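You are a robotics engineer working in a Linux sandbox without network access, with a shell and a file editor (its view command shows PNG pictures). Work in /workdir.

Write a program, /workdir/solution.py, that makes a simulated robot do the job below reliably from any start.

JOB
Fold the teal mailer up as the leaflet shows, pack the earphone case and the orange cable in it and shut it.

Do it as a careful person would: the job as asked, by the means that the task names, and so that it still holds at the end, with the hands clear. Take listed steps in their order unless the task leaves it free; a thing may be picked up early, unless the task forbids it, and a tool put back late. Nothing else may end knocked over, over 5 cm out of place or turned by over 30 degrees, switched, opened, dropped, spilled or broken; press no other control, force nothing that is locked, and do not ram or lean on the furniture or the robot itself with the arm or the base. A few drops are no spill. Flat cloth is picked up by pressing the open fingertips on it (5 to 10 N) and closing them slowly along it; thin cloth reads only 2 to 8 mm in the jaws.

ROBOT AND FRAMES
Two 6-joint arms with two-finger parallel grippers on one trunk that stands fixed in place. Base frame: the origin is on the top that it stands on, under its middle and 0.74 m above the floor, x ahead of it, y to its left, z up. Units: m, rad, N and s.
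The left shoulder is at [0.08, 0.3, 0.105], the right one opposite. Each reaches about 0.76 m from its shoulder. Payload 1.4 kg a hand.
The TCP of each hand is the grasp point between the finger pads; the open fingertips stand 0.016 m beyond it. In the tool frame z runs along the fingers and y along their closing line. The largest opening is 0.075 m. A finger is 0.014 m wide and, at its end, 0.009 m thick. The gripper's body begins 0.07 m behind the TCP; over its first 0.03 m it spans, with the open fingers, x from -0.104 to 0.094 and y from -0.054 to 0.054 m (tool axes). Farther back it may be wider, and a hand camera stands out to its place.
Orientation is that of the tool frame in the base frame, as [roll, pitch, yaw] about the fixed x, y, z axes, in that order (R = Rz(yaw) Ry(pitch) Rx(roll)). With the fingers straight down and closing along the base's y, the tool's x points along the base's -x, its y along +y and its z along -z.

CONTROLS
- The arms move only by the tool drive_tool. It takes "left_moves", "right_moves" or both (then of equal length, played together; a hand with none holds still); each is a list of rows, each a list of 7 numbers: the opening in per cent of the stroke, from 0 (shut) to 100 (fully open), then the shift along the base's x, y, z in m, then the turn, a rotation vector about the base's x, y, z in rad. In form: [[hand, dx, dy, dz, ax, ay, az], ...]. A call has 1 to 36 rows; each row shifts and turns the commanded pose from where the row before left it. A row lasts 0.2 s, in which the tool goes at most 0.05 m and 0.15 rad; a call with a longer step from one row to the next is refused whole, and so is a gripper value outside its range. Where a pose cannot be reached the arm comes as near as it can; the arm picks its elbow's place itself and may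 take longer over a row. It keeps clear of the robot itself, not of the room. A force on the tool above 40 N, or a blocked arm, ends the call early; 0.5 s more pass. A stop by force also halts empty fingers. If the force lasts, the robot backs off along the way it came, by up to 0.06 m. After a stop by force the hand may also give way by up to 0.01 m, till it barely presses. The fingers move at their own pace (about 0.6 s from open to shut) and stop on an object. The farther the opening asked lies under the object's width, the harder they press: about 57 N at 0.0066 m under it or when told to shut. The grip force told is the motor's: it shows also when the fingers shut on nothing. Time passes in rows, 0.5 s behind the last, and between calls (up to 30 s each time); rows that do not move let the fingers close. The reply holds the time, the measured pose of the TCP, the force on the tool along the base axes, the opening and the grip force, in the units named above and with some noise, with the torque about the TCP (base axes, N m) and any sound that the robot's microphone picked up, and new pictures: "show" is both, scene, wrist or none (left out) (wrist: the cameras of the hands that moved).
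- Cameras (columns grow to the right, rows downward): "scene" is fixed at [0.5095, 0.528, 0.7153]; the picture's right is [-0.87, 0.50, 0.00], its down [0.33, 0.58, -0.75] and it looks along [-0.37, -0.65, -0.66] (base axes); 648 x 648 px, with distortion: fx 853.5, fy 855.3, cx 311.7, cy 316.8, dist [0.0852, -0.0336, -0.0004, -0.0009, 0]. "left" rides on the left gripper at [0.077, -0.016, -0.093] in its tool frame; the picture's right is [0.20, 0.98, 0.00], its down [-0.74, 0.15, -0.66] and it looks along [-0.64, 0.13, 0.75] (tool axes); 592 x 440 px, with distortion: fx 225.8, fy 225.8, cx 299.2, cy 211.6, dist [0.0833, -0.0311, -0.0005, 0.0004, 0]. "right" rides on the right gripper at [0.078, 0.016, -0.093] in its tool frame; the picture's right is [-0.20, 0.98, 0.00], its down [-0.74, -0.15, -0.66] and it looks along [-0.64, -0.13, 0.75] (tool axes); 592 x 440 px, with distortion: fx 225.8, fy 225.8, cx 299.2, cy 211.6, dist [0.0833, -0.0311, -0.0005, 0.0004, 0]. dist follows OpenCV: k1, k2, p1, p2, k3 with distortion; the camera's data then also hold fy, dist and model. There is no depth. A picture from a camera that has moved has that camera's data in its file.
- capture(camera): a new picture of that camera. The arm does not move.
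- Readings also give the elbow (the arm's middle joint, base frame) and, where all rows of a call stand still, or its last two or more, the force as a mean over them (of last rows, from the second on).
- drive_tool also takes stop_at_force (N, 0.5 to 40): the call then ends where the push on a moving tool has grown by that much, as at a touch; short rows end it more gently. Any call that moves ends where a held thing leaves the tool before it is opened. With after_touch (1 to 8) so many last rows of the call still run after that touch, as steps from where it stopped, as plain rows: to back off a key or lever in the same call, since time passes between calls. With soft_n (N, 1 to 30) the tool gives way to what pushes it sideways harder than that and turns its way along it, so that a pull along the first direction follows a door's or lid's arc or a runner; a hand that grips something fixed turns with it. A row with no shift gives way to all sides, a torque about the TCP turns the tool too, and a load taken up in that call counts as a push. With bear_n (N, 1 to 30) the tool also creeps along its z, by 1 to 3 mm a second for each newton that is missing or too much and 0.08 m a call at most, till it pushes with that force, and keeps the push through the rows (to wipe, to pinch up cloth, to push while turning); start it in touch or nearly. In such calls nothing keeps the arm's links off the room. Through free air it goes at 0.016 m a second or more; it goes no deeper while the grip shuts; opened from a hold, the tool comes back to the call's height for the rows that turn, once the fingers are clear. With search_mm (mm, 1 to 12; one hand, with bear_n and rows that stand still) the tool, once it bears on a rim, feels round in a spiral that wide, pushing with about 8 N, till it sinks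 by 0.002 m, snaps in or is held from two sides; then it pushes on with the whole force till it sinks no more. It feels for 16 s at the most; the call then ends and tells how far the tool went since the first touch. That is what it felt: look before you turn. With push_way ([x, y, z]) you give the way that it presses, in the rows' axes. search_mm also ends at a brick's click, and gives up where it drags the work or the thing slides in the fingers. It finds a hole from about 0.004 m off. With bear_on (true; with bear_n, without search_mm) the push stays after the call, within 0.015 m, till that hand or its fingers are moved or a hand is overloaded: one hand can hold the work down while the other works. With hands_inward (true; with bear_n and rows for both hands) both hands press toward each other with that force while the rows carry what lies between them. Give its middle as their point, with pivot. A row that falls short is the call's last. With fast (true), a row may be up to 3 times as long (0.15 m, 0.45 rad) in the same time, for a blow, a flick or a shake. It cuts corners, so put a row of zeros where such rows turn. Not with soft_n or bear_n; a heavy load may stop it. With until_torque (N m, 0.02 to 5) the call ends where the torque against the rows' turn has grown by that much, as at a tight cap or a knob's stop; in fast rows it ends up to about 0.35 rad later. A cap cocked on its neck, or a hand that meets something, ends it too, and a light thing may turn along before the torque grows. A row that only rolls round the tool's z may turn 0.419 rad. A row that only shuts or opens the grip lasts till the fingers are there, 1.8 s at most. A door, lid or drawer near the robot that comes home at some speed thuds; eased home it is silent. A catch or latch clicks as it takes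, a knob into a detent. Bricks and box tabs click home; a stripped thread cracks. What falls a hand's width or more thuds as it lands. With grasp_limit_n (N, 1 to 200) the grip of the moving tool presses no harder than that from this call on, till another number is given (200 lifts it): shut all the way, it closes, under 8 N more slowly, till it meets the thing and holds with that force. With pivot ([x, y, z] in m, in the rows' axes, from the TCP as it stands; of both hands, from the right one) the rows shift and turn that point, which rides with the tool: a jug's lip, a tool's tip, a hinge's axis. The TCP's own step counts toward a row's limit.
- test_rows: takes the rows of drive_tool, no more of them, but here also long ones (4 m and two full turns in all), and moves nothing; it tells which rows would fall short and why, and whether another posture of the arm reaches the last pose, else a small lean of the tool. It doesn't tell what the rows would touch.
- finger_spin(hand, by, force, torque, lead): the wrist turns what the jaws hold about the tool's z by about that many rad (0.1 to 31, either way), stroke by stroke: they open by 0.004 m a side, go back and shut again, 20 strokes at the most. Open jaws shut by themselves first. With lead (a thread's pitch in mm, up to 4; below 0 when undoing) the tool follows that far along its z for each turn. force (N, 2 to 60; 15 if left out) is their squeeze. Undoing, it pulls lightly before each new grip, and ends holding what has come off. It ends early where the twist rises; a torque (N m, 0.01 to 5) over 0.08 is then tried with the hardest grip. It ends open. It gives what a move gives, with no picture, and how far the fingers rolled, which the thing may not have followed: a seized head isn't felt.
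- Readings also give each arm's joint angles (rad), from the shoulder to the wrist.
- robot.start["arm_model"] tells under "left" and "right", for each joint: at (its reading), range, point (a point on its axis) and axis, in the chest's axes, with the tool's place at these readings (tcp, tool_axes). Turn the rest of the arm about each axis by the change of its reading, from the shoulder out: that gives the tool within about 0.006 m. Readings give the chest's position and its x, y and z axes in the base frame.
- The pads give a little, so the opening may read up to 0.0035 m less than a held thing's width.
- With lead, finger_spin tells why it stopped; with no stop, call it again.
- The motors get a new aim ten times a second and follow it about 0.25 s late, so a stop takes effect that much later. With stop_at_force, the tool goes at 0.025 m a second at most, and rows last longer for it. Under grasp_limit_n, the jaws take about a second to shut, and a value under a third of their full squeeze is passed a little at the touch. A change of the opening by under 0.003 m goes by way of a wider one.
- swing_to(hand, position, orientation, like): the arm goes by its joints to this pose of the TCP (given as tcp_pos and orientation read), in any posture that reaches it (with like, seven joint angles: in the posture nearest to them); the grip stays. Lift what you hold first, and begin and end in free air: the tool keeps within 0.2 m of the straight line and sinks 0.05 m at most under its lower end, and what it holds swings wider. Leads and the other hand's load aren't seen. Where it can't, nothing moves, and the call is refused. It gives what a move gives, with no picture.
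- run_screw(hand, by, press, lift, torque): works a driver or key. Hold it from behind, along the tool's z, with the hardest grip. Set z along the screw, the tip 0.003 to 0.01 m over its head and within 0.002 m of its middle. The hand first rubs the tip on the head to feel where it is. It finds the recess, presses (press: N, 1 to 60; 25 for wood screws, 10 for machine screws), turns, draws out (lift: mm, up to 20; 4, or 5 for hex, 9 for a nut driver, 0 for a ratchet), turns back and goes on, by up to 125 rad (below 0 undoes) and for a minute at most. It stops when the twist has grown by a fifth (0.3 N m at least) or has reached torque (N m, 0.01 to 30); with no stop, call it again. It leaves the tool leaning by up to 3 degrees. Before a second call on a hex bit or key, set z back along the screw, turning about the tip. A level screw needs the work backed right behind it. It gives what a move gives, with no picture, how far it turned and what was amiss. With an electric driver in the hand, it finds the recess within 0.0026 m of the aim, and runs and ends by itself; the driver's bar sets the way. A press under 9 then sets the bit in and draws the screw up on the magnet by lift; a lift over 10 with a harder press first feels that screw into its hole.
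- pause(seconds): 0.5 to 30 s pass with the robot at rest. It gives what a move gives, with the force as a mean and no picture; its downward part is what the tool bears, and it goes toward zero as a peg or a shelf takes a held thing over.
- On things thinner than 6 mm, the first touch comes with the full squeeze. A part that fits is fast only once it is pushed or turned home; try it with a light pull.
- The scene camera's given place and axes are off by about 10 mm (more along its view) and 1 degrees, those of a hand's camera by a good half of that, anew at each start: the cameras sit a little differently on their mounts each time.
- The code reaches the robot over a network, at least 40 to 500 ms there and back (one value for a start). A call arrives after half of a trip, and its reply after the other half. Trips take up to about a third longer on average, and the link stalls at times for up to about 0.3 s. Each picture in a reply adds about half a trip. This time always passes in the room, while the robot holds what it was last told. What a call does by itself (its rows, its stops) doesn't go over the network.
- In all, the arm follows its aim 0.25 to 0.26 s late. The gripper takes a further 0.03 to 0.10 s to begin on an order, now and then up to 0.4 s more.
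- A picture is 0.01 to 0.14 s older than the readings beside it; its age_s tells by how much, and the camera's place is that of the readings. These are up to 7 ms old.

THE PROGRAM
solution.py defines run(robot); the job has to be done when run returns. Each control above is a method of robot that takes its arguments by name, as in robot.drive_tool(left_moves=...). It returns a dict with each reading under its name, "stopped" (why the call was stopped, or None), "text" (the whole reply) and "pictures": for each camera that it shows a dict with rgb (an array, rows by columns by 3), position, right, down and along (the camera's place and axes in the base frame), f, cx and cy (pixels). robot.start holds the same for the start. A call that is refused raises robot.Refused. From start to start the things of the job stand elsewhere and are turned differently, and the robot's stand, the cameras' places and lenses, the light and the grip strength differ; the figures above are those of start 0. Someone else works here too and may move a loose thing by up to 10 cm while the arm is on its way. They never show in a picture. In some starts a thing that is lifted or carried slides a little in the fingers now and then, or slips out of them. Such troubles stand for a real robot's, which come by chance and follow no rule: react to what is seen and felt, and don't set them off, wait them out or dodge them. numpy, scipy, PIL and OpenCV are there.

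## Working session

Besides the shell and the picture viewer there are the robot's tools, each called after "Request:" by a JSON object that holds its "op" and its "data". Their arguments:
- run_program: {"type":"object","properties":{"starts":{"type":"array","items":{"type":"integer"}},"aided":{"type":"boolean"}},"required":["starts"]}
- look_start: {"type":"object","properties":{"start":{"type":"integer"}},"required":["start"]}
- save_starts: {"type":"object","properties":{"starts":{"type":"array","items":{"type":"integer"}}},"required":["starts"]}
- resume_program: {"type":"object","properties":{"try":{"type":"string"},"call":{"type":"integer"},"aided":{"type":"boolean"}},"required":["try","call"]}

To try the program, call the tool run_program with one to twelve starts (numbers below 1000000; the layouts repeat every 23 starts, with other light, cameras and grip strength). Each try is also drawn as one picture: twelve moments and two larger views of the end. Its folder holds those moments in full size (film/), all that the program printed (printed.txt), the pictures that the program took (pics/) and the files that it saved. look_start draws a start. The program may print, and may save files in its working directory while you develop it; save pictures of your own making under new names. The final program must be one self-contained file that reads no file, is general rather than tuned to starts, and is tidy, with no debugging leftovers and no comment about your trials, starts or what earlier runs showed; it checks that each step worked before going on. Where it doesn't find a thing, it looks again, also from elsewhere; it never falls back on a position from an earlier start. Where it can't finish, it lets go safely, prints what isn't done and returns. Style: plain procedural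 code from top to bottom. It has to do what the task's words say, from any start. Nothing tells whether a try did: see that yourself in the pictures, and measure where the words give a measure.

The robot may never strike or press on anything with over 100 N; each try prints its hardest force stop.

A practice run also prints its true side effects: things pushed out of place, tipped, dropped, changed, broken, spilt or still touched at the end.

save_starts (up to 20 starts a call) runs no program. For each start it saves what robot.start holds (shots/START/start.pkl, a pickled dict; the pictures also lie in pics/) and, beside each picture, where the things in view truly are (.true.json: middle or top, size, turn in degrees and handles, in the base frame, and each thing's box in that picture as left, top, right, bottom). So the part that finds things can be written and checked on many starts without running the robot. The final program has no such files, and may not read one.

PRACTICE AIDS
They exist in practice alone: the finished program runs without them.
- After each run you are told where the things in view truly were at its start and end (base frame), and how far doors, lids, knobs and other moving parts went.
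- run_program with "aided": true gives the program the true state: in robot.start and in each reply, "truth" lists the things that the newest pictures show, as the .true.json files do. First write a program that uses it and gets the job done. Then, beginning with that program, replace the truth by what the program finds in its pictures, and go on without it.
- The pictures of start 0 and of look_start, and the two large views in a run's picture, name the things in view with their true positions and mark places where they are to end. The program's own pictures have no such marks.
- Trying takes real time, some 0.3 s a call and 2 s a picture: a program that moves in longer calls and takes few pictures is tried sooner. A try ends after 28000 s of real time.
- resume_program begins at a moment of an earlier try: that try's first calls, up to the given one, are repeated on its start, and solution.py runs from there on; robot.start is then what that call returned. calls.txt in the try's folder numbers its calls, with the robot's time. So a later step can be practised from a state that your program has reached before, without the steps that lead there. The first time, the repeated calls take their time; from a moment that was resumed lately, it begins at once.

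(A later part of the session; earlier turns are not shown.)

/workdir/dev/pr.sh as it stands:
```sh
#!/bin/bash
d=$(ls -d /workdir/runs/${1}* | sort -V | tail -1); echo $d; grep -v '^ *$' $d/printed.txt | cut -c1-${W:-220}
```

```bash
cd /workdir; dev/pr.sh | grep -E "out|ear|raise|V |deep|shut|down|top|STOP|REACH|heard|pressed|runs" | sed -e 's/ e([-0-9,]*)//g'
```

```text
/workdir/runs/061_start16
[40] ear l(60,45,23) w2 r(-49,-56,19) w0   [345, 28, 2] 88.0 0 B=65 EBr=169 EFl=-16 EFr=-16 F=90 Wr=14
[42] out l(59,45,23) w2 r(-22,-159,47) w0   [345, 28, 2] 88.0 0 B=66 EBl=-12 EBr=101 EFl=-16 EFr=-16 F=90 Wr=14
[44] ear l(57,45,23) w2 r(37,-61,28) w0   [342, 27, 2] 88.0 0 B=67 EBl=-12 EBr=101 EFl=-16 EFr=164 F=88 Wr=14
[46] out r(15,-130,36) w0   [343, 28, 2] 88.0 0 B=67 EBl=-12 EBr=101 EFl=-16 EFr=94 F=88 Wr=14
[51] ear l(-35,62,20) w0 r(59,-46,21) w2   [342, 22, 3] 92.0 1 B=78 EBl=139 EBr=101 EFl=-12 EFr=94 F=90
[53] out l(-21,156,51) w0 r(59,-46,21) w2   [342, 22, 2] 92.0 0 B=78 EBl=82 EBr=101 EFl=-16 EFr=94 F=89
[55] ear l(36,60,24) w0 r(60,-47,21) w2   [344, 21, 2] 91.0 0 B=78 EBl=82 EBr=101 EFl=172 EFr=94 F=88
[57] out l(14,128,36) w0   [344, 21, 2] 91.0 0 B=78 EBl=82 EBr=101 EFl=102 EFr=94 F=88
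[62] down l(12,200,13) w0 r(56,-49,19) w2   [318, 9, 2] 97.0 0 B=78 Cl=6 EBl=82 EBr=101 EFl=102 EFr=94 F=89 Il=5 Ol=11
[63] raise l(-1,139,94) w0 r(56,-49,19) w2   [318, 9, 2] 97.0 0 B=78 Cl=7 EBl=82 EBr=101 EFl=102 EFr=94 F=89 Il=6 Ol=59
[65] raise l(0,105,80) w75 r(57,-48,20) w2   [300, 20, 2] 107.0 0 B=78 Cl=8 EBl=92 EBr=101 EFl=102 EFr=94 F=88 Il=6 Ol=91
[66] V l(-2,71,53) w59 r(57,-48,20) w2   [299, 20, 2] 107.0 0 B=79 Cl=69 EBl=98 EBr=101 EFl=102 EFr=94 F=88 Il=30 Ol=91
[70] pressed r(-19,-90,50) w0   [299, 20, 2] 107.0 0 B=79 Cl=71 EBl=98 EBr=101 EFl=102 EFr=94 F=89 Il=29 Ol=91 Wr=17
[73] deep l(1,78,31) w25   [306, 12, 2] 108.0 0 B=80 Cl=60 EBl=93 EBr=105 EFl=94 EFr=94 F=86 Il=100 Ol=91 Wr=13
[74] shut l(5,78,30) w8   [307, 4, 2] 106.0 0 B=81 Cl=60 EBl=90 EBr=113 EFl=90 EFr=93 F=86 Il=120 Ol=90 Wr=13
[76] down l(5,76,29) w8   [307, 4, 2] 106.0 0 B=81 Cl=60 EBl=90 EBr=113 EFl=90 EFr=93 F=86 Il=120 Ol=90 Wr=13
[77] down l(5,75,28) w8   [307, 4, 2] 106.0 0 B=81 Cl=60 EBl=90 EBr=113 EFl=90 EFr=93 F=86 Il=120 Ol=90 Wr=13
[78] down l(7,76,28) w8   [307, 4, 2] 106.0 0 B=81 Cl=60 EBl=90 EBr=114 EFl=90 EFr=93 F=86 Il=120 Ol=90 Wr=13
[80] out l(12,83,73) w37   [307, 16, 7] 104.0 3 B=82 Cl=42 EBl=87 EBr=103 EFl=90 EFr=93 F=85 Il=75 Ol=78 Or=2 Wr=13
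REACH ['left hand out of reach, approached as far as the arm can: row 4 (row 4: joint 4 at its end (1 is at the shoulder); short by 0.003 m and 0.035 rad)']
STOPPED None
[83] top l(7,66,66) w0   [310, -1, 2] 103.0 0 B=87 Cl=38 EBl=129 EBr=101 EFl=90 EFr=93 F=85 Il=78 Ol=71 Wr=13
REACH ['left hand out of reach, approached as far as the arm can: row 6 (row 6: joint 4 at its end (1 is at the shoulder); short by 0.012 m and 0.0 rad)']
STOPPED None
[90] down l(59,48,25) w2 r(10,-200,13) w0   [329, -2, 2] 89.0 0 B=82 Cl=40 Cr=5 EBl=81 EBr=101 EFl=90 EFr=93 F=90 Il=71 Ir=5 Ol=41 Or=9
[91] raise l(59,48,24) w2 r(-2,-139,95) w0   [329, -2, 2] 89.0 0 B=81 Cl=40 Cr=7 EBl=81 EBr=101 EFl=90 EFr=93 F=90 Il=71 Ir=6 Ol=41 Or=58 Wr=13
[93] raise l(57,44,25) w2 r(-1,-103,81) w75   [304, -19, 2] 77.0 0 B=82 Cl=40 Cr=7 EBl=81 EBr=101 EFl=90 EFr=93 F=90 Il=71 Ir=6 Ol=41 Or=89 Wr=13
[94] V l(57,44,25) w2 r(-2,-73,49) w59   [304, -19, 2] 77.0 0 B=82 Cr=80 EBl=81 EBr=101 EFl=90 EFr=94 F=90 Il=71 Ir=12 Ol=41 Or=90 Wr=13
STOPPED stopped in row 4 (right hand): the held thing left the tool; the commanded pose is now the measured one
[101] deep r(-1,-75,29) w24   [309, -5, 2] 77.0 0 B=82 Cl=40 Cr=79 EBr=91 EFl=90 EFr=92 F=87 Il=70 Ir=82 Ol=42 Or=90 Wr=13
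[102] shut r(1,-81,30) w8   [306, -3, 4] 80.0 2 B=82 Cl=40 Cr=69 EBr=90 EFl=90 EFr=90 F=87 Il=70 Ir=111 Ol=42 Or=90 Wr=13
[104] down r(2,-80,29) w9   [306, -3, 4] 80.0 2 B=82 Cl=40 Cr=69 EBr=90 EFl=90 EFr=90 F=87 Il=70 Ir=111 Ol=42 Or=90 Wr=13
[105] down r(3,-80,27) w9   [306, -3, 4] 80.0 2 B=83 Cl=40 Cr=73 EBr=90 EFl=90 EFr=90 F=86 Il=70 Ir=107 Ol=42 Or=90 Wr=13
[106] down r(4,-80,25) w9   [306, -3, 4] 80.0 1 B=83 Cl=40 Cr=78 EBr=90 EFl=90 EFr=90 F=86 Il=70 Ir=102 Ol=42 Or=90 Wr=13
[108] out r(6,-94,70) w37   [300, -3, 2] 82.0 0 B=83 Cl=40 Cr=77 EBl=81 EBr=90 EFl=90 EFr=90 F=87 Il=70 Ir=102 Ol=43 Or=90 Wr=13
REACH ['right hand out of reach, approached as far as the arm can: row 4 (row 4: joint 4 at its end (1 is at the shoulder); short by 0.006 m and 0.035 rad)']
STOPPED None
[110] top r(8,-87,66) w0   [300, -3, 2] 82.0 0 B=83 Cl=40 Cr=82 EBr=91 EFl=90 EFr=90 F=86 Il=70 Ir=98 Ol=43 Or=90 Wr=13
      > heard: click, click
REACH ['right hand out of reach, approached as far as the arm can: row 6 (row 6: joint 4 at its end (1 is at the shoulder); short by 0.014 m and 0.0 rad)']
STOPPED None
```

```bash
cd /workdir; ls; ls dev; wc -l dev/*.py; cat dev/lib.py
```

```text
__pycache__
dev
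pics
runs
shots
solution.py
start0
chk.py
col.pkl
col2.pkl
crop.py
dry.py
e1.py
e2.py
e3.py
e4.py
e5.py
e6.py
e7.py
e8.py
e9.py
fitcol.py
fitcol2.py
fitcol3.py
geo.py
geo0.py
lib.py
m.py
mk.sh
p1.py
p2.py
p3.py
p4.py
p5.py
p6.py
p7.py
pr.sh
rect.py
sheet.py
spheres.pkl
tl.py
top.py
   18 dev/chk.py
    7 dev/crop.py
   49 dev/dry.py
   21 dev/e1.py
   18 dev/e2.py
   17 dev/e3.py
   24 dev/e4.py
   19 dev/e5.py
   35 dev/e6.py
   21 dev/e7.py
   13 dev/e8.py
   19 dev/e9.py
   23 dev/fitcol.py
   39 dev/fitcol2.py
   26 dev/fitcol3.py
   65 dev/geo.py
   17 dev/geo0.py
  421 dev/lib.py
   14 dev/m.py
   15 dev/p1.py
   35 dev/p2.py
   20 dev/p3.py
   60 dev/p4.py
   56 dev/p5.py
  181 dev/p6.py
  218 dev/p7.py
   18 dev/rect.py
   20 dev/sheet.py
   12 dev/tl.py
   16 dev/top.py
 1517 total
import numpy as np, cv2, pickle
from scipy.spatial.transform import Rotation as Rot
np.set_printoptions(precision=4, suppress=True, linewidth=170)
HANDS = ('left', 'right')
DOWN = np.diag([-1.0, 1.0, -1.0])
S = {}
LOG = []
SNAPS = {}

def rot(axis, deg):
    a = np.array({'x': [1, 0, 0], 'y': [0, 1, 0], 'z': [0, 0, 1]}[axis] if isinstance(axis, str) else axis, float)
    return Rot.from_rotvec(a / np.linalg.norm(a) * np.radians(deg)).as_matrix()

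def pose(h, r=None):
    r = r or S['last']
    return np.array(r[h + '_tcp_pos']), Rot.from_euler('xyz', r[h + '_orientation']).as_matrix()

def begin(robot):
    S.update(robot=robot, last=robot.start, cmd={h: pose(h, robot.start) for h in HANDS},
             grip={h: min(100, robot.start[h + '_gripper_width'] / 0.075 * 100) for h in HANDS}, truth={}, n=0)
    for h in HANDS:
        if S['grip'][h] < 8: S['grip'][h] = 0
    note(robot.start)
    load_arms(robot.start) if 'arm_model' in robot.start else load_arms(ARMS0)
    if 'RESUME' in globals():
        import base64
        S.update(pickle.loads(base64.b64decode(RESUME)))

def snap():
    import copy
    SNAPS[S['n']] = copy.deepcopy({k: v for k, v in S.items() if k not in ('robot', 'last')})

def wait(t):
    S['n'] += 1
    r = note(S['robot'].pause(seconds=t)); snap()
    return r

def note(r):
    if 'left_tcp_pos' in r: S['last'] = r
    t = r.get('truth')
    if t:
        for x in (t['things'] if isinstance(t, dict) else t):
            S['truth'][x['name'].replace('teal mailer ', '')] = dict(x, n=S['n'])
    LOG.append(r)
    return r

def rows_for(start, way, step, turn):
    """way: list of dict hand -> (p, R, grip[, rows])"""
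    out = {h: [] for h in start}
    cur = dict(start)
    for w in way:
        n = w.get('n', 1)
        for h in start:
            if h in w:
                p, R = w[h][0], w[h][1]
                n = max(n, int(np.ceil(np.linalg.norm(p - cur[h][0]) / w.get('step', step) - 1e-6)), int(np.ceil(Rot.from_matrix(R @ cur[h][1].T).magnitude() / turn - 1e-6)))
        for h in start:
            p, R, g = w.get(h, cur[h])
            if g is None: g = cur[h][2]
            d = (np.array(p) - cur[h][0]) / n
            a = Rot.from_matrix(R @ cur[h][1].T).as_rotvec() / n
            out[h] += [[float(g)] + [float(x) for x in d] + [float(x) for x in a]] * n
            cur[h] = (np.array(p, float), R, g)
    return out, cur

def drive(way, step=0.04, turn=0.14, show=None, **kw):
    hs = [h for h in HANDS if any(h in w for w in way)]
    rows, cur = rows_for({h: (*S['cmd'][h], S['grip'][h]) for h in hs}, way, step, turn)
    n = len(rows[hs[0]])
    for i in range(0, n, 36):
        a = {h + '_moves': rows[h][i:i + 36] for h in hs}
        if show and i + 36 >= n: a['show'] = show
        S['n'] += 1
        r = note(S['robot'].drive_tool(**a, **kw))
        if 'out of reach' in r['text']: print('REACH', [l for l in r['text'].split('\n') if 'out of reach' in l])
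        if r['stopped'] or 'out of reach' in r['text']:
            print('STOPPED', r['stopped'])
            for h in hs:
                S['cmd'][h] = pose(h); S['grip'][h] = rows[h][i][0]
            snap()
            return r
    for h in hs:
        S['cmd'][h] = cur[h][:2]; S['grip'][h] = cur[h][2]
    snap()
    return r

def go(h, p, R=None, g=None, **kw):
    return drive([{h: (np.array(p, float), S['cmd'][h][1] if R is None else R, g)}], **kw)

def rep(tag, hs=HANDS):
    r = S['last']
    for h in hs:
        p, R = pose(h)
        print(f"[{S['n']}] {tag} t={r['t']:.1f} {h[0]} p={p*1000} err={np.round((p-S['cmd'][h][0])*1000,1)} rerr={np.round(np.degrees(Rot.from_matrix(R@S['cmd'][h][1].T).as_rotvec()),1)} F={r[h+'_wrist_force']} w={r[h+'_gripper_width']} q={np.round(r[h+'_joint angles'],2)}")

def angles(tag=''):
    T = S['truth']
    m = T.get('teal mailer', {})
    sh = lambda n: ''.join(w[0] for w in n.split())
    print('   ', tag, m.get('centre'), m.get('yaw'), m.get('tilt'), ' '.join(f"{sh(n)}={x['now']:.0f}" for n, x in sorted(T.items()) if 'now' in x and x['n'] == S['n'] and abs(x['now']) >= 0.5))

def cap(c):
    S['n'] += 1
    r = note(S['robot'].capture(camera=c)); snap()
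    return r

def save():
    pickle.dump(LOG, open('log.pkl', 'wb')); pickle.dump(SNAPS, open('snaps.pkl', 'wb'))

JOINTS = (0, 1, 3, 4, 5, 6)

def axis_turn(a, t):
    K = np.array([[0, -a[2], a[1]], [a[2], 0, -a[0]], [-a[1], a[0], 0]])
    return np.eye(3) + np.sin(t) * K + (1 - np.cos(t)) * K @ K

def load_arms(start):
    S['arm'] = {}
    for h in HANDS:
        m = start['arm_model'][h]
        o = np.array(start['chest position'])
        ax = np.array(m['axis'])[list(JOINTS)]
        S['arm'][h] = dict(at=np.array(m['at'])[list(JOINTS)], lim=np.array(m['range'])[list(JOINTS)], pt=np.array(m['point'])[list(JOINTS)] + o,
                           ax=ax / np.linalg.norm(ax, axis=1)[:, None], tcp=np.array(m['tcp']) + o, R=Rot.from_matrix(np.array(m['tool_axes']).T).as_matrix())

def fk(h, q):
    A = S['arm'][h]
    R, t = np.eye(3), np.zeros(3)
    pts, axs = [], []
    for i in range(6):
        pts.append(R @ A['pt'][i] + t); axs.append(R @ A['ax'][i])
        Ri = axis_turn(A['ax'][i], q[i] - A['at'][i])
        t = t + R @ (A['pt'][i] - Ri @ A['pt'][i]); R = R @ Ri
    return R @ A['tcp'] + t, R @ A['R'], np.array(pts), np.array(axs)

def joints(h, r=None):
    return np.array((r or S['last'])[h + '_joint angles'])[list(JOINTS)]

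def ik(h, p, R, q=None):
    A = S['arm'][h]
    if q is None:
        d = np.array(p)[:2] - A['pt'][0, :2] - 0.044 * R[:2, 0] - 0.17 * R[:2, 2]
        az = np.arctan2(d[1], d[0]); s = A['ax'][0, 2]
        q = np.array([az * s, 0.3, 1.5, 1.0, 1.57, 0.0])
    q = np.array(q, float)
    for _ in range(60):
        pp, RR, pts, axs = fk(h, q)
        e = np.r_[p - pp, 0.2 * Rot.from_matrix(R @ RR.T).as_rotvec()]
        if np.linalg.norm(e) < 1e-4: break
        J = np.vstack([np.cross(axs, pp - pts).T, 0.2 * axs.T])
        dq = np.linalg.solve(J.T @ J + 1e-5 * np.eye(6), J.T @ e)
        q += dq * min(1, 0.4 / np.abs(dq).max())
    margin = np.minimum(q - A['lim'][:, 0], A['lim'][:, 1] - q).min()
    return q, (margin if np.linalg.norm(e) < 1e-3 else -9)

def project(cam, P):
    d = np.asarray(P) - cam['position']
    z = d @ cam['along']
    x, y = d @ cam['right'] / z, d @ cam['down'] / z
    k1, k2, p1, p2, k3 = cam['dist']
    r = x * x + y * y
    g = 1 + k1 * r + k2 * r * r + k3 * r ** 3
    return np.stack([cam['f'] * (x * g + 2 * p1 * x * y + p2 * (r + 2 * x * x)) + cam['cx'], cam['fy'] * (y * g + p1 * (r + 2 * y * y) + 2 * p2 * x * y) + cam['cy']], -1)

ARMS0 = {'arm_model': {'left': {'at': [0.00698, 0.44541, 0.0, 1.33186, 1.37881, 1.56155, 0.00628], 'range': [[-2.58309, 3.01942], [-1.53589, 2.05949], [0.0, 0.0], [0.03491, 3.05433], [-1.53589, 1.53589], [0.03491, 3.10669], [-2.05949, 2.05949]], 'point': [[0.06, 0.3, -0.0409], [0.08, 0.2998, 0.0], [0.08, 0.2998, 0.0], [0.1937, 0.2991, 0.2383], [0.4458, 0.2973, 0.2468], [0.4842, 0.2971, 0.1722], [0.4442, 0.297, 0.1375]], 'axis': [[0.0, 0.0, -1.0], [0.0069, 1.0, 0.0], [0.0, 0.0, 0.0], [0.0069, 1.0, 0.0], [0.0069, 1.0, 0.0], [0.9999, -0.0069, -0.0145], [0.0145, 0.0091, 0.9999]], 'slides': [False, False, False, False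, False, False, False], 'tcp': [0.3983, 0.2959, 0.0072], 'tool_axes': [[-0.9999, 0.0007, 0.0145], [0.0005, 1.0, -0.0091], [-0.0145, -0.0091, -0.9999]]}, 'right': {'at': [0.00611, 0.46251, 0.0, 1.28282, 1.42262, 1.56608, 0.00803], 'range': [[-2.58309, 3.01942], [-1.53589, 2.05949], [0.0, 0.0], [0.03491, 3.05433], [-1.53589, 1.53589], [0.03491, 3.10669], [-2.05949, 2.05949]], 'point': [[0.06, -0.3, -0.0409], [0.08, -0.2999, 0.0], [0.08, -0.2999, 0.0], [0.1978, -0.2991, 0.2363], [0.4495, -0.2976, 0.2529], [0.487, -0.2974, 0.1779], [0.4466, -0.2975, 0.1436]], 'axis': [[0.0, 0.0, 1.0], [-0.0062, 1.0, 0.0], [0.0, 0.0, 0.0], [-0.0062, 1.0, 0.0], [-0.0062, 1.0, 0.0], [-0.9996, -0.0062, 0.0262], [-0.0263, 0.0045, -0.9996]], 'slides': [False, False, False, False, False, False, False], 'tcp': [0.3992, -0.2968, 0.0138], 'tool_axes': [[-0.9997, 0.0018, 0.0263], [0.0019, 1.0, 0.0045], [-0.0263, 0.0045, -0.9996]]}}, 'chest position': [-0.0, 0.0002, 0.1051]}

def ori(yaw=0, out=0, side=0):
    """fingers down, turned by yaw; out leans the tips away from the camera side, side leans them to the left"""
    return rot('z', yaw) @ rot('y', -out) @ rot('x', side) @ DOWN

def quiet():
    import sys
    sys.stdout.flush()
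    print(' ' * 3000)

def frame():
    m = S['truth']['teal mailer']
    S['c'] = np.array(m['centre'][:2] + [0.0]); S['a'] = m['yaw'] - 90

def W(u, v, z):
    return S['c'] + rot('z', S['a']) @ np.array([u, v, z]) / 1000

def T(u, v, z, yaw, out=0, side=0, g=0, y=0):
    """fingertip at (u, v, z) mm in the mailer's frame"""
    R = ori(yaw + S['a'], out, side)
    return (W(u, v, z) - R @ np.array([0, y / 1000, 0.018]), R, g)

def tip(h):
    p, R = pose(h)
    return rot('z', -S['a']) @ (p + R[:, 2] * 0.018 - S['c']) * 1000

def rp(tag, hs=HANDS):
    r = S['last']
    print(f"[{S['n']}] {tag}", *[f"{h[0]} tip={np.round(tip(h))} e={np.round(rot('z',-S['a'])@(pose(h)[0]-S['cmd'][h][0])*1000)} w={r[h+'_gripper_width']*1000:.1f}" for h in hs], end='')
    angles()
    for l in r['text'].split('\n'):
        if not l.startswith(('left', 'right', 'chest', 't:', 'pictures', 'truth', 'stops so')): print('      >', l[:150])

def rays(cam, uv):
    K = np.array([[cam['f'], 0, cam['cx']], [0, cam['fy'], cam['cy']], [0, 0, 1]])
    n = cv2.undistortPoints(np.array(uv, float).reshape(-1, 1, 2), K, np.array(cam['dist'], float)).reshape(-1, 2)
    return n[:, :1] * cam['right'] + n[:, 1:] * cam['down'] + cam['along']

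KP = np.array([80.0, 80.0, 80.0, 10.0, 10.0, 10.0])

def loaded(h, pose_, F):
    """the command under which the tool stands at pose_ and pushes with F (mailer frame) at its tip"""
    p, R, g = pose_
    q, m = ik(h, p, R)
    _, _, pts, axs = fk(h, q)
    tau = np.cross(axs, p + 0.018 * R[:, 2] - pts) @ (rot('z', S['a']) @ np.array(F, float))
    p2, R2, _, _ = fk(h, q + tau / KP)
    return p2, R2, g

def aim(zdir, xhint):
    """tool axes from the fingers' direction and a hint for the camera side, both in the mailer's frame"""
    z = np.array(zdir, float); z /= np.linalg.norm(z)
    x = np.array(xhint, float); x -= z * (x @ z); x /= np.linalg.norm(x)
    return rot('z', S['a']) @ np.c_[x, np.cross(z, x), z]

def A(u, v, z, R, g=0, y=0):
    return (W(u, v, z) - R @ np.array([0, y / 1000, 0.018]), R, g)

def qerr(h):
    q = joints(h); qc, _ = ik(h, *S['cmd'][h], q)
    p, R, pts, axs = fk(h, q)
    Jv = np.cross(axs, p + 0.018 * R[:, 2] - pts)
    w = np.array([.3, .3, .3, 1, 3, 3])
    F = np.linalg.lstsq(Jv * w[:, None], KP * (qc - q) * w, rcond=None)[0]
    return np.round(KP * (qc - q), 2), np.round(rot('z', -S['a']) @ F, 1)

SPH = np.array([[1.0, -0.047, -0.041, 0.075, 0.04], [1.0, -0.012, 0.003, 0.165, 0.035], [1.0, -0.001, 0.002, 0.211, 0.038], [1.0, -0.003, -0.006, 0.252, 0.044], [2.0, -0.016, -0.031, -0.002, 0.033], [2.0, -0.054, 0.001, -0.063, 0.039], [2.0, -0.081, 0.003, -0.065, 0.04], [2.0, -0.069, -0.0, 0.001, 0.037], [3.0, -0.046, -0.003, -0.142, 0.028], [3.0, -0.019, 0.017, -0.099, 0.017], [3.0, -0.04, -0.055, -0.095, 0.008], [3.0, -0.098, -0.029, -0.087, 0.012], [3.0, 0.007, 0.04, -0.1, 0.014], [3.0, -0.076, 0.006, -0.026, 0.011], [3.0, -0.038, 0.012, -0.008, 0.008], [3.0, 0.028, -0.01, -0.121, 0.008], [3.0, 0.091, -0.029, -0.109, 0.008]])

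def link_frames(h, q):
    p, R, pts, axs = fk(h, q); s = 1 if h == 'left' else -1
    def F(o, z, y):
        z = z / np.linalg.norm(z); y = y - z * (y @ z); y /= np.linalg.norm(y); return np.c_[np.cross(y, z), y * s, z, o]
    return np.array([F(pts[1], pts[2] - pts[1], axs[1]), F(pts[2], pts[3] - pts[2], axs[1]), F(pts[3], axs[4] * np.sign(axs[4] @ np.cross(axs[1], pts[4] - pts[3])), axs[1]), np.c_[R[:, 0], R[:, 1] * s, R[:, 2], p]])

def spheres(h, q):
    F = link_frames(h, q)[SPH[:, 0].astype(int)]
    return np.einsum('kij,kj->ki', F[..., :3], SPH[:, 1:4]) + F[..., 3]

def self_gap(q, g=None):
    a, b = spheres('left', q['left']), spheres('right', q['right'])
    d = np.linalg.norm(a[:, None] - b, axis=-1) - SPH[:, 4][:, None] - SPH[:, 4]
    i = np.unravel_index(d.argmin(), d.shape)
    return d.min() - 0.004, 'L%d-R%d' % i

def gap(l, r):
    (ql, ml), (qr, mr) = ik('left', *l[:2]), ik('right', *r[:2])
    g = self_gap({'left': ql, 'right': qr})
    return round(g[0] * 1000), g[1], round(ml, 2), round(mr, 2)

def blank_panels():
    """name -> (parent, hinge point, hinge axis, outline), flat, in mm; l is the +v side"""
    box = lambda u0, u1, v0, v1: [(u0, v0), (u1, v0), (u1, v1), (u0, v1)]
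    P = {'base': (None, (0, 0), (0, 1), box(-56.5, 56.5, -93.3, 93.3)),
         'F': ('base', (56.5, 0), (0, -1), [(56.5, -90), (118.7, -90), (118.7, -11), (111, -8), (108, 0), (111, 8), (118.7, 11), (118.7, 90), (56.5, 90)]),
         'B': ('base', (-56.5, 0), (0, 1), box(-119.2, -56.5, -90, 90)),
         'L': ('B', (-119.2, 0), (0, 1), box(-229.1, -119.2, -82, 82)),
         'T': ('L', (-229.1, 0), (0, 1), [(-229.1, -77), (-229.1, 77), (-268, 76), (-280, 71), (-285, 58), (-285, -58), (-280, -71), (-268, -76)])}
    for n, s in (('l', 1), ('r', -1)):
        m = lambda pts, k=1: [(k * u, s * v) for u, v in pts]
        ear = [(58.5, 90), (116, 90), (114.5, 118), (101, 142), (62.5, 142), (58.5, 138)]
        P['EF' + n] = ('F', (0, s * 90), (s, 0), m(ear))
        P['EB' + n] = ('B', (0, s * 90), (s, 0), m(ear, -1))
        P['O' + n] = ('base', (0, s * 93.3), (s, 0), m(box(-57, 57, 93.3, 156.3)))
        P['C' + n] = ('O' + n, (0, s * 156.3), (s, 0), m(box(-53.5, 53.5, 156.3, 163.2)))
        P['I' + n] = ('C' + n, (0, s * 163.2), (s, 0), m([(-53, 163.2), (53, 163.2), (50, 224), (-50, 224)]))
        P['W' + n] = ('L', (0, s * 82), (s, 0), m([(-121, 82), (-124, 95), (-131, 108), (-146, 123), (-168, 135), (-203, 135), (-222, 82)]))
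    return P

PANELS = blank_panels()

def fold(ang):
    """name -> (R, t) that carry flat points (mm) to their folded place"""
    out = {}
    for n, (par, o, ax, _) in PANELS.items():
        R0, t0 = out[par] if par else (np.eye(3), np.zeros(3))
        o = np.array([*o, 1.5]); R = axis_turn(np.array([*ax, 0.0]), np.radians(ang.get(n, 0)))
        out[n] = (R0 @ R, t0 + R0 @ (o - R @ o))
    return out

NAMES = {'front wall': 'F', 'back wall': 'B', 'lid': 'L', 'tuck flap': 'T'}
for _a, _n in (('right', 'l'), ('left', 'r')):
    NAMES.update({f'{_a} front ear': 'EF' + _n, f'{_a} back ear': 'EB' + _n, f'{_a} outer wall': 'O' + _n, f'{_a} wall top': 'C' + _n, f'{_a} inner wall': 'I' + _n, f'{_a} lid wing': 'W' + _n})

def angles(tag=''):
    T = S['truth']
    m = T.get('teal mailer', {})
    print('  ', np.round(np.array(m.get('centre')) * 1000).astype(int).tolist(), m.get('yaw'), m.get('tilt'), ' '.join(f"{NAMES.get(n, n)}={x['now']:.0f}" for n, x in sorted(T.items(), key=lambda k: NAMES.get(k[0], k[0])) if 'now' in x and x['n'] == S['n'] and abs(x['now']) >= 1.5))

def frame():
    if 'DRY' in globals() and S['n']: return
    m = S['truth']['teal mailer']
    S['c'] = np.array(m['centre'][:2] + [0.0]); S['a'] = m['yaw'] - 90

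def rp(tag, hs=HANDS):
    r = S['last']
    I = lambda x: ','.join(str(int(round(k))) for k in x)
    print(f"[{S['n']}] {tag}", *[f"{h[0]}({I(tip(h))}) e({I(rot('z',-S['a'])@(pose(h)[0]-S['cmd'][h][0])*1000)}) w{r[h+'_gripper_width']*1000:.0f}" for h in hs], end='')
    angles()
    for l in r['text'].split('\n'):
        if l and not l.startswith(('left', 'right', 'chest', 't:', 'pictures', 'truth', 'stops so')): print('      >', l[:150])

def hold(h, P, force=18, up=25):
    """P(z) is the pose with the fingertips at height z"""
    drive([{h: P(up)}, {h: P(2), 'step': 0.008}, {h: loaded(h, P(2), [0, 0, -force]), 'step': 0.008}])

def unhold(h, P, up=40):
    drive([{h: P(4), 'step': 0.015}, {h: P(up)}])

def arc(hinge, sign, r, deg, off=0):
    """a point r along a panel that stands at deg, off behind its outer face; sign is the way it lies when flat"""
    c, s = np.cos(np.radians(deg)), np.sin(np.radians(deg))
    return hinge + sign * (r * c + off * s), 1.5 + r * s - off * c

def lean(az, tilt, yaw):
    """hand at yaw, then leaned by tilt so that its back goes toward azimuth az (mailer frame)"""
    return rot('z', S['a']) @ rot([-np.sin(np.radians(az)), np.cos(np.radians(az)), 0], tilt) @ rot('z', yaw) @ DOWN

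def push_arc(hinge, sign, v, r, deg, off, R, k=0.55, g=0, y=0, fmax=None):
    """the command that holds a wall at deg with the fingertip"""
    u, z = arc(hinge, sign, r, deg, off)
    f = k * np.radians(0.46 * deg + 5) / (r / 1000) * min(1, deg / 20)
    if fmax is not None: f = fmax
    c, s = np.cos(np.radians(deg)), np.sin(np.radians(deg))
    return A(u, v, z, R, g, y), [-sign * s * f, 0, c * f]

def M(s, u, v, z, az, tilt, yaw, g=0, y=0):
    """a pose given for the left side, mirrored where s is -1"""
    return A(u, s * v, z, lean(s * az, tilt, s * yaw), g, s * y)

def wall_force(sign, deg, r, k=0.5, bias=0.0):
    f = k * np.radians(0.46 * deg + 5) / (r / 1000) * min(1, deg / 20)
    c, s = np.cos(np.radians(deg)), np.sin(np.radians(deg))
    return f * (np.array([-sign * s, 0, c]) - bias * np.array([sign * c, 0, s]))

def on(panel, ang, u, v, off=0):
    """the place (mailer frame, mm) of a flat point, off under the panel's outer face, and the panel's inner normal"""
    R, t = fold(ang)[panel]
    return R @ np.array([u, v, -off]) + t, R[:, 2]

def spring(k, deg, r):
    return k * np.radians(0.46 * deg + 5) / (r / 1000) * min(1, max(deg, 0) / 20)

def hand(s):
    return 'left' if s > 0 else 'right'

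def push(s, P, F):
    return {hand(s): loaded(hand(s), P, np.array(F) * [1, s, 1])}

def D(s, p, zdir, xhint, g=0, y=0):
    m = np.array([1, s, 1])
    return A(*(np.array(p) * m), aim(np.array(zdir) * m, np.array(xhint) * m), g, s * y)

def rolled(s, P, deg):
    """the pose P after the box has been tipped about the base's edge on side s, the other side going up"""
    o = W(0, s * 94.5, 0); R = rot(rot('z', S['a'])[:, 0], -s * deg)
    return o + R @ (P[0] - o), R @ P[1], P[2]

def drive(way, step=0.04, turn=0.14, show=None, **kw):
    want = {h: (*S['cmd'][h], S['grip'][h]) for h in HANDS}
    plan = []
    for w in way:
        hs = [h for h in HANDS if h in w]
        rows, cur = rows_for({h: want[h] for h in HANDS}, [w], step, turn)
        for i in range(len(rows['left'])):
            for h in hs:
                r = rows[h][i]; want[h] = (want[h][0] + r[1:4], Rot.from_rotvec(r[4:]).as_matrix() @ want[h][1], r[0])
            plan.append(dict(want))
    moved = [h for h in HANDS if any(h in w for w in way)]
    S['heard'] = ''; tries = 0
    while plan:
        rows = {h: [] for h in moved}; cur = {h: (*S['cmd'][h], S['grip'][h]) for h in moved}; ends = []
        for w in plan:
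            more, new = rows_for(cur, [w], 0.045 if ends else 0.015, 0.145)
            if len(rows[moved[0]]) + len(more[moved[0]]) > 36: break
            for h in moved: rows[h] += more[h]
            cur = new; ends.append(len(rows[moved[0]]))
        a = {h + '_moves': rows[h] for h in moved}
        if show and len(ends) == len(plan): a['show'] = show
        S['n'] += 1
        r = note(S['robot'].drive_tool(**a, **kw))
        S['heard'] += r.get('heard') or ''
        if 'out of reach' in r['text']: print('REACH', [l for l in r['text'].split('\n') if 'out of reach' in l])
        if r['stopped'] or 'out of reach' in r['text']:
            print('STOPPED', r['stopped'])
            for h in (HANDS if r['stopped'] else moved): S['cmd'][h] = pose(h)
            tries += 1
            if r['stopped'] and 'held thing' in r['stopped'] and tries < 5:
                row = int(r['stopped'].split('row ')[1].split()[0])
                plan = plan[min(np.searchsorted(ends, row), len(plan) - 1):]; moved = list(HANDS)
                snap(); continue
            for h in moved: S['grip'][h] = rows[h][0][0]
            snap()
            return r
        for h in moved:
            S['cmd'][h] = cur[h][:2]; S['grip'][h] = cur[h][2]
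        plan = plan[len(ends):]
        snap()
    return r

def true_angles(things):
    out = {}; by = {NAMES.get(x['name'].replace('teal mailer ', ''), x['name']): x for x in things}
    for n, x in by.items():
        if 'now' in x: out[n] = x['now']
    m = by.get('teal mailer')
    for w in 'FB':
        for e in (f'E{w}l', f'E{w}r'):
            if w not in out and e in by and m:
                d = rot('z', 90 - m['yaw']) @ (np.array(by[e]['pivot']) - m['centre'])
                a = rot('z', 90 - m['yaw']) @ by[e]['axis']; a = a * np.sign(a[2])
                out[w] = np.degrees(np.arctan2(a[2], a[0] * (1 if w == 'F' else -1)))
    return out

def angles(tag=''):
    T = S['truth']
    m = T.get('teal mailer', {})
    a = true_angles([x for x in T.values() if x['n'] == S['n']])
    print('  ', np.round(np.array(m.get('centre')) * 1000).astype(int).tolist(), m.get('yaw'), m.get('tilt'), ' '.join(f"{n}={x:.0f}" for n, x in sorted(a.items()) if abs(x) >= 1.5))
```

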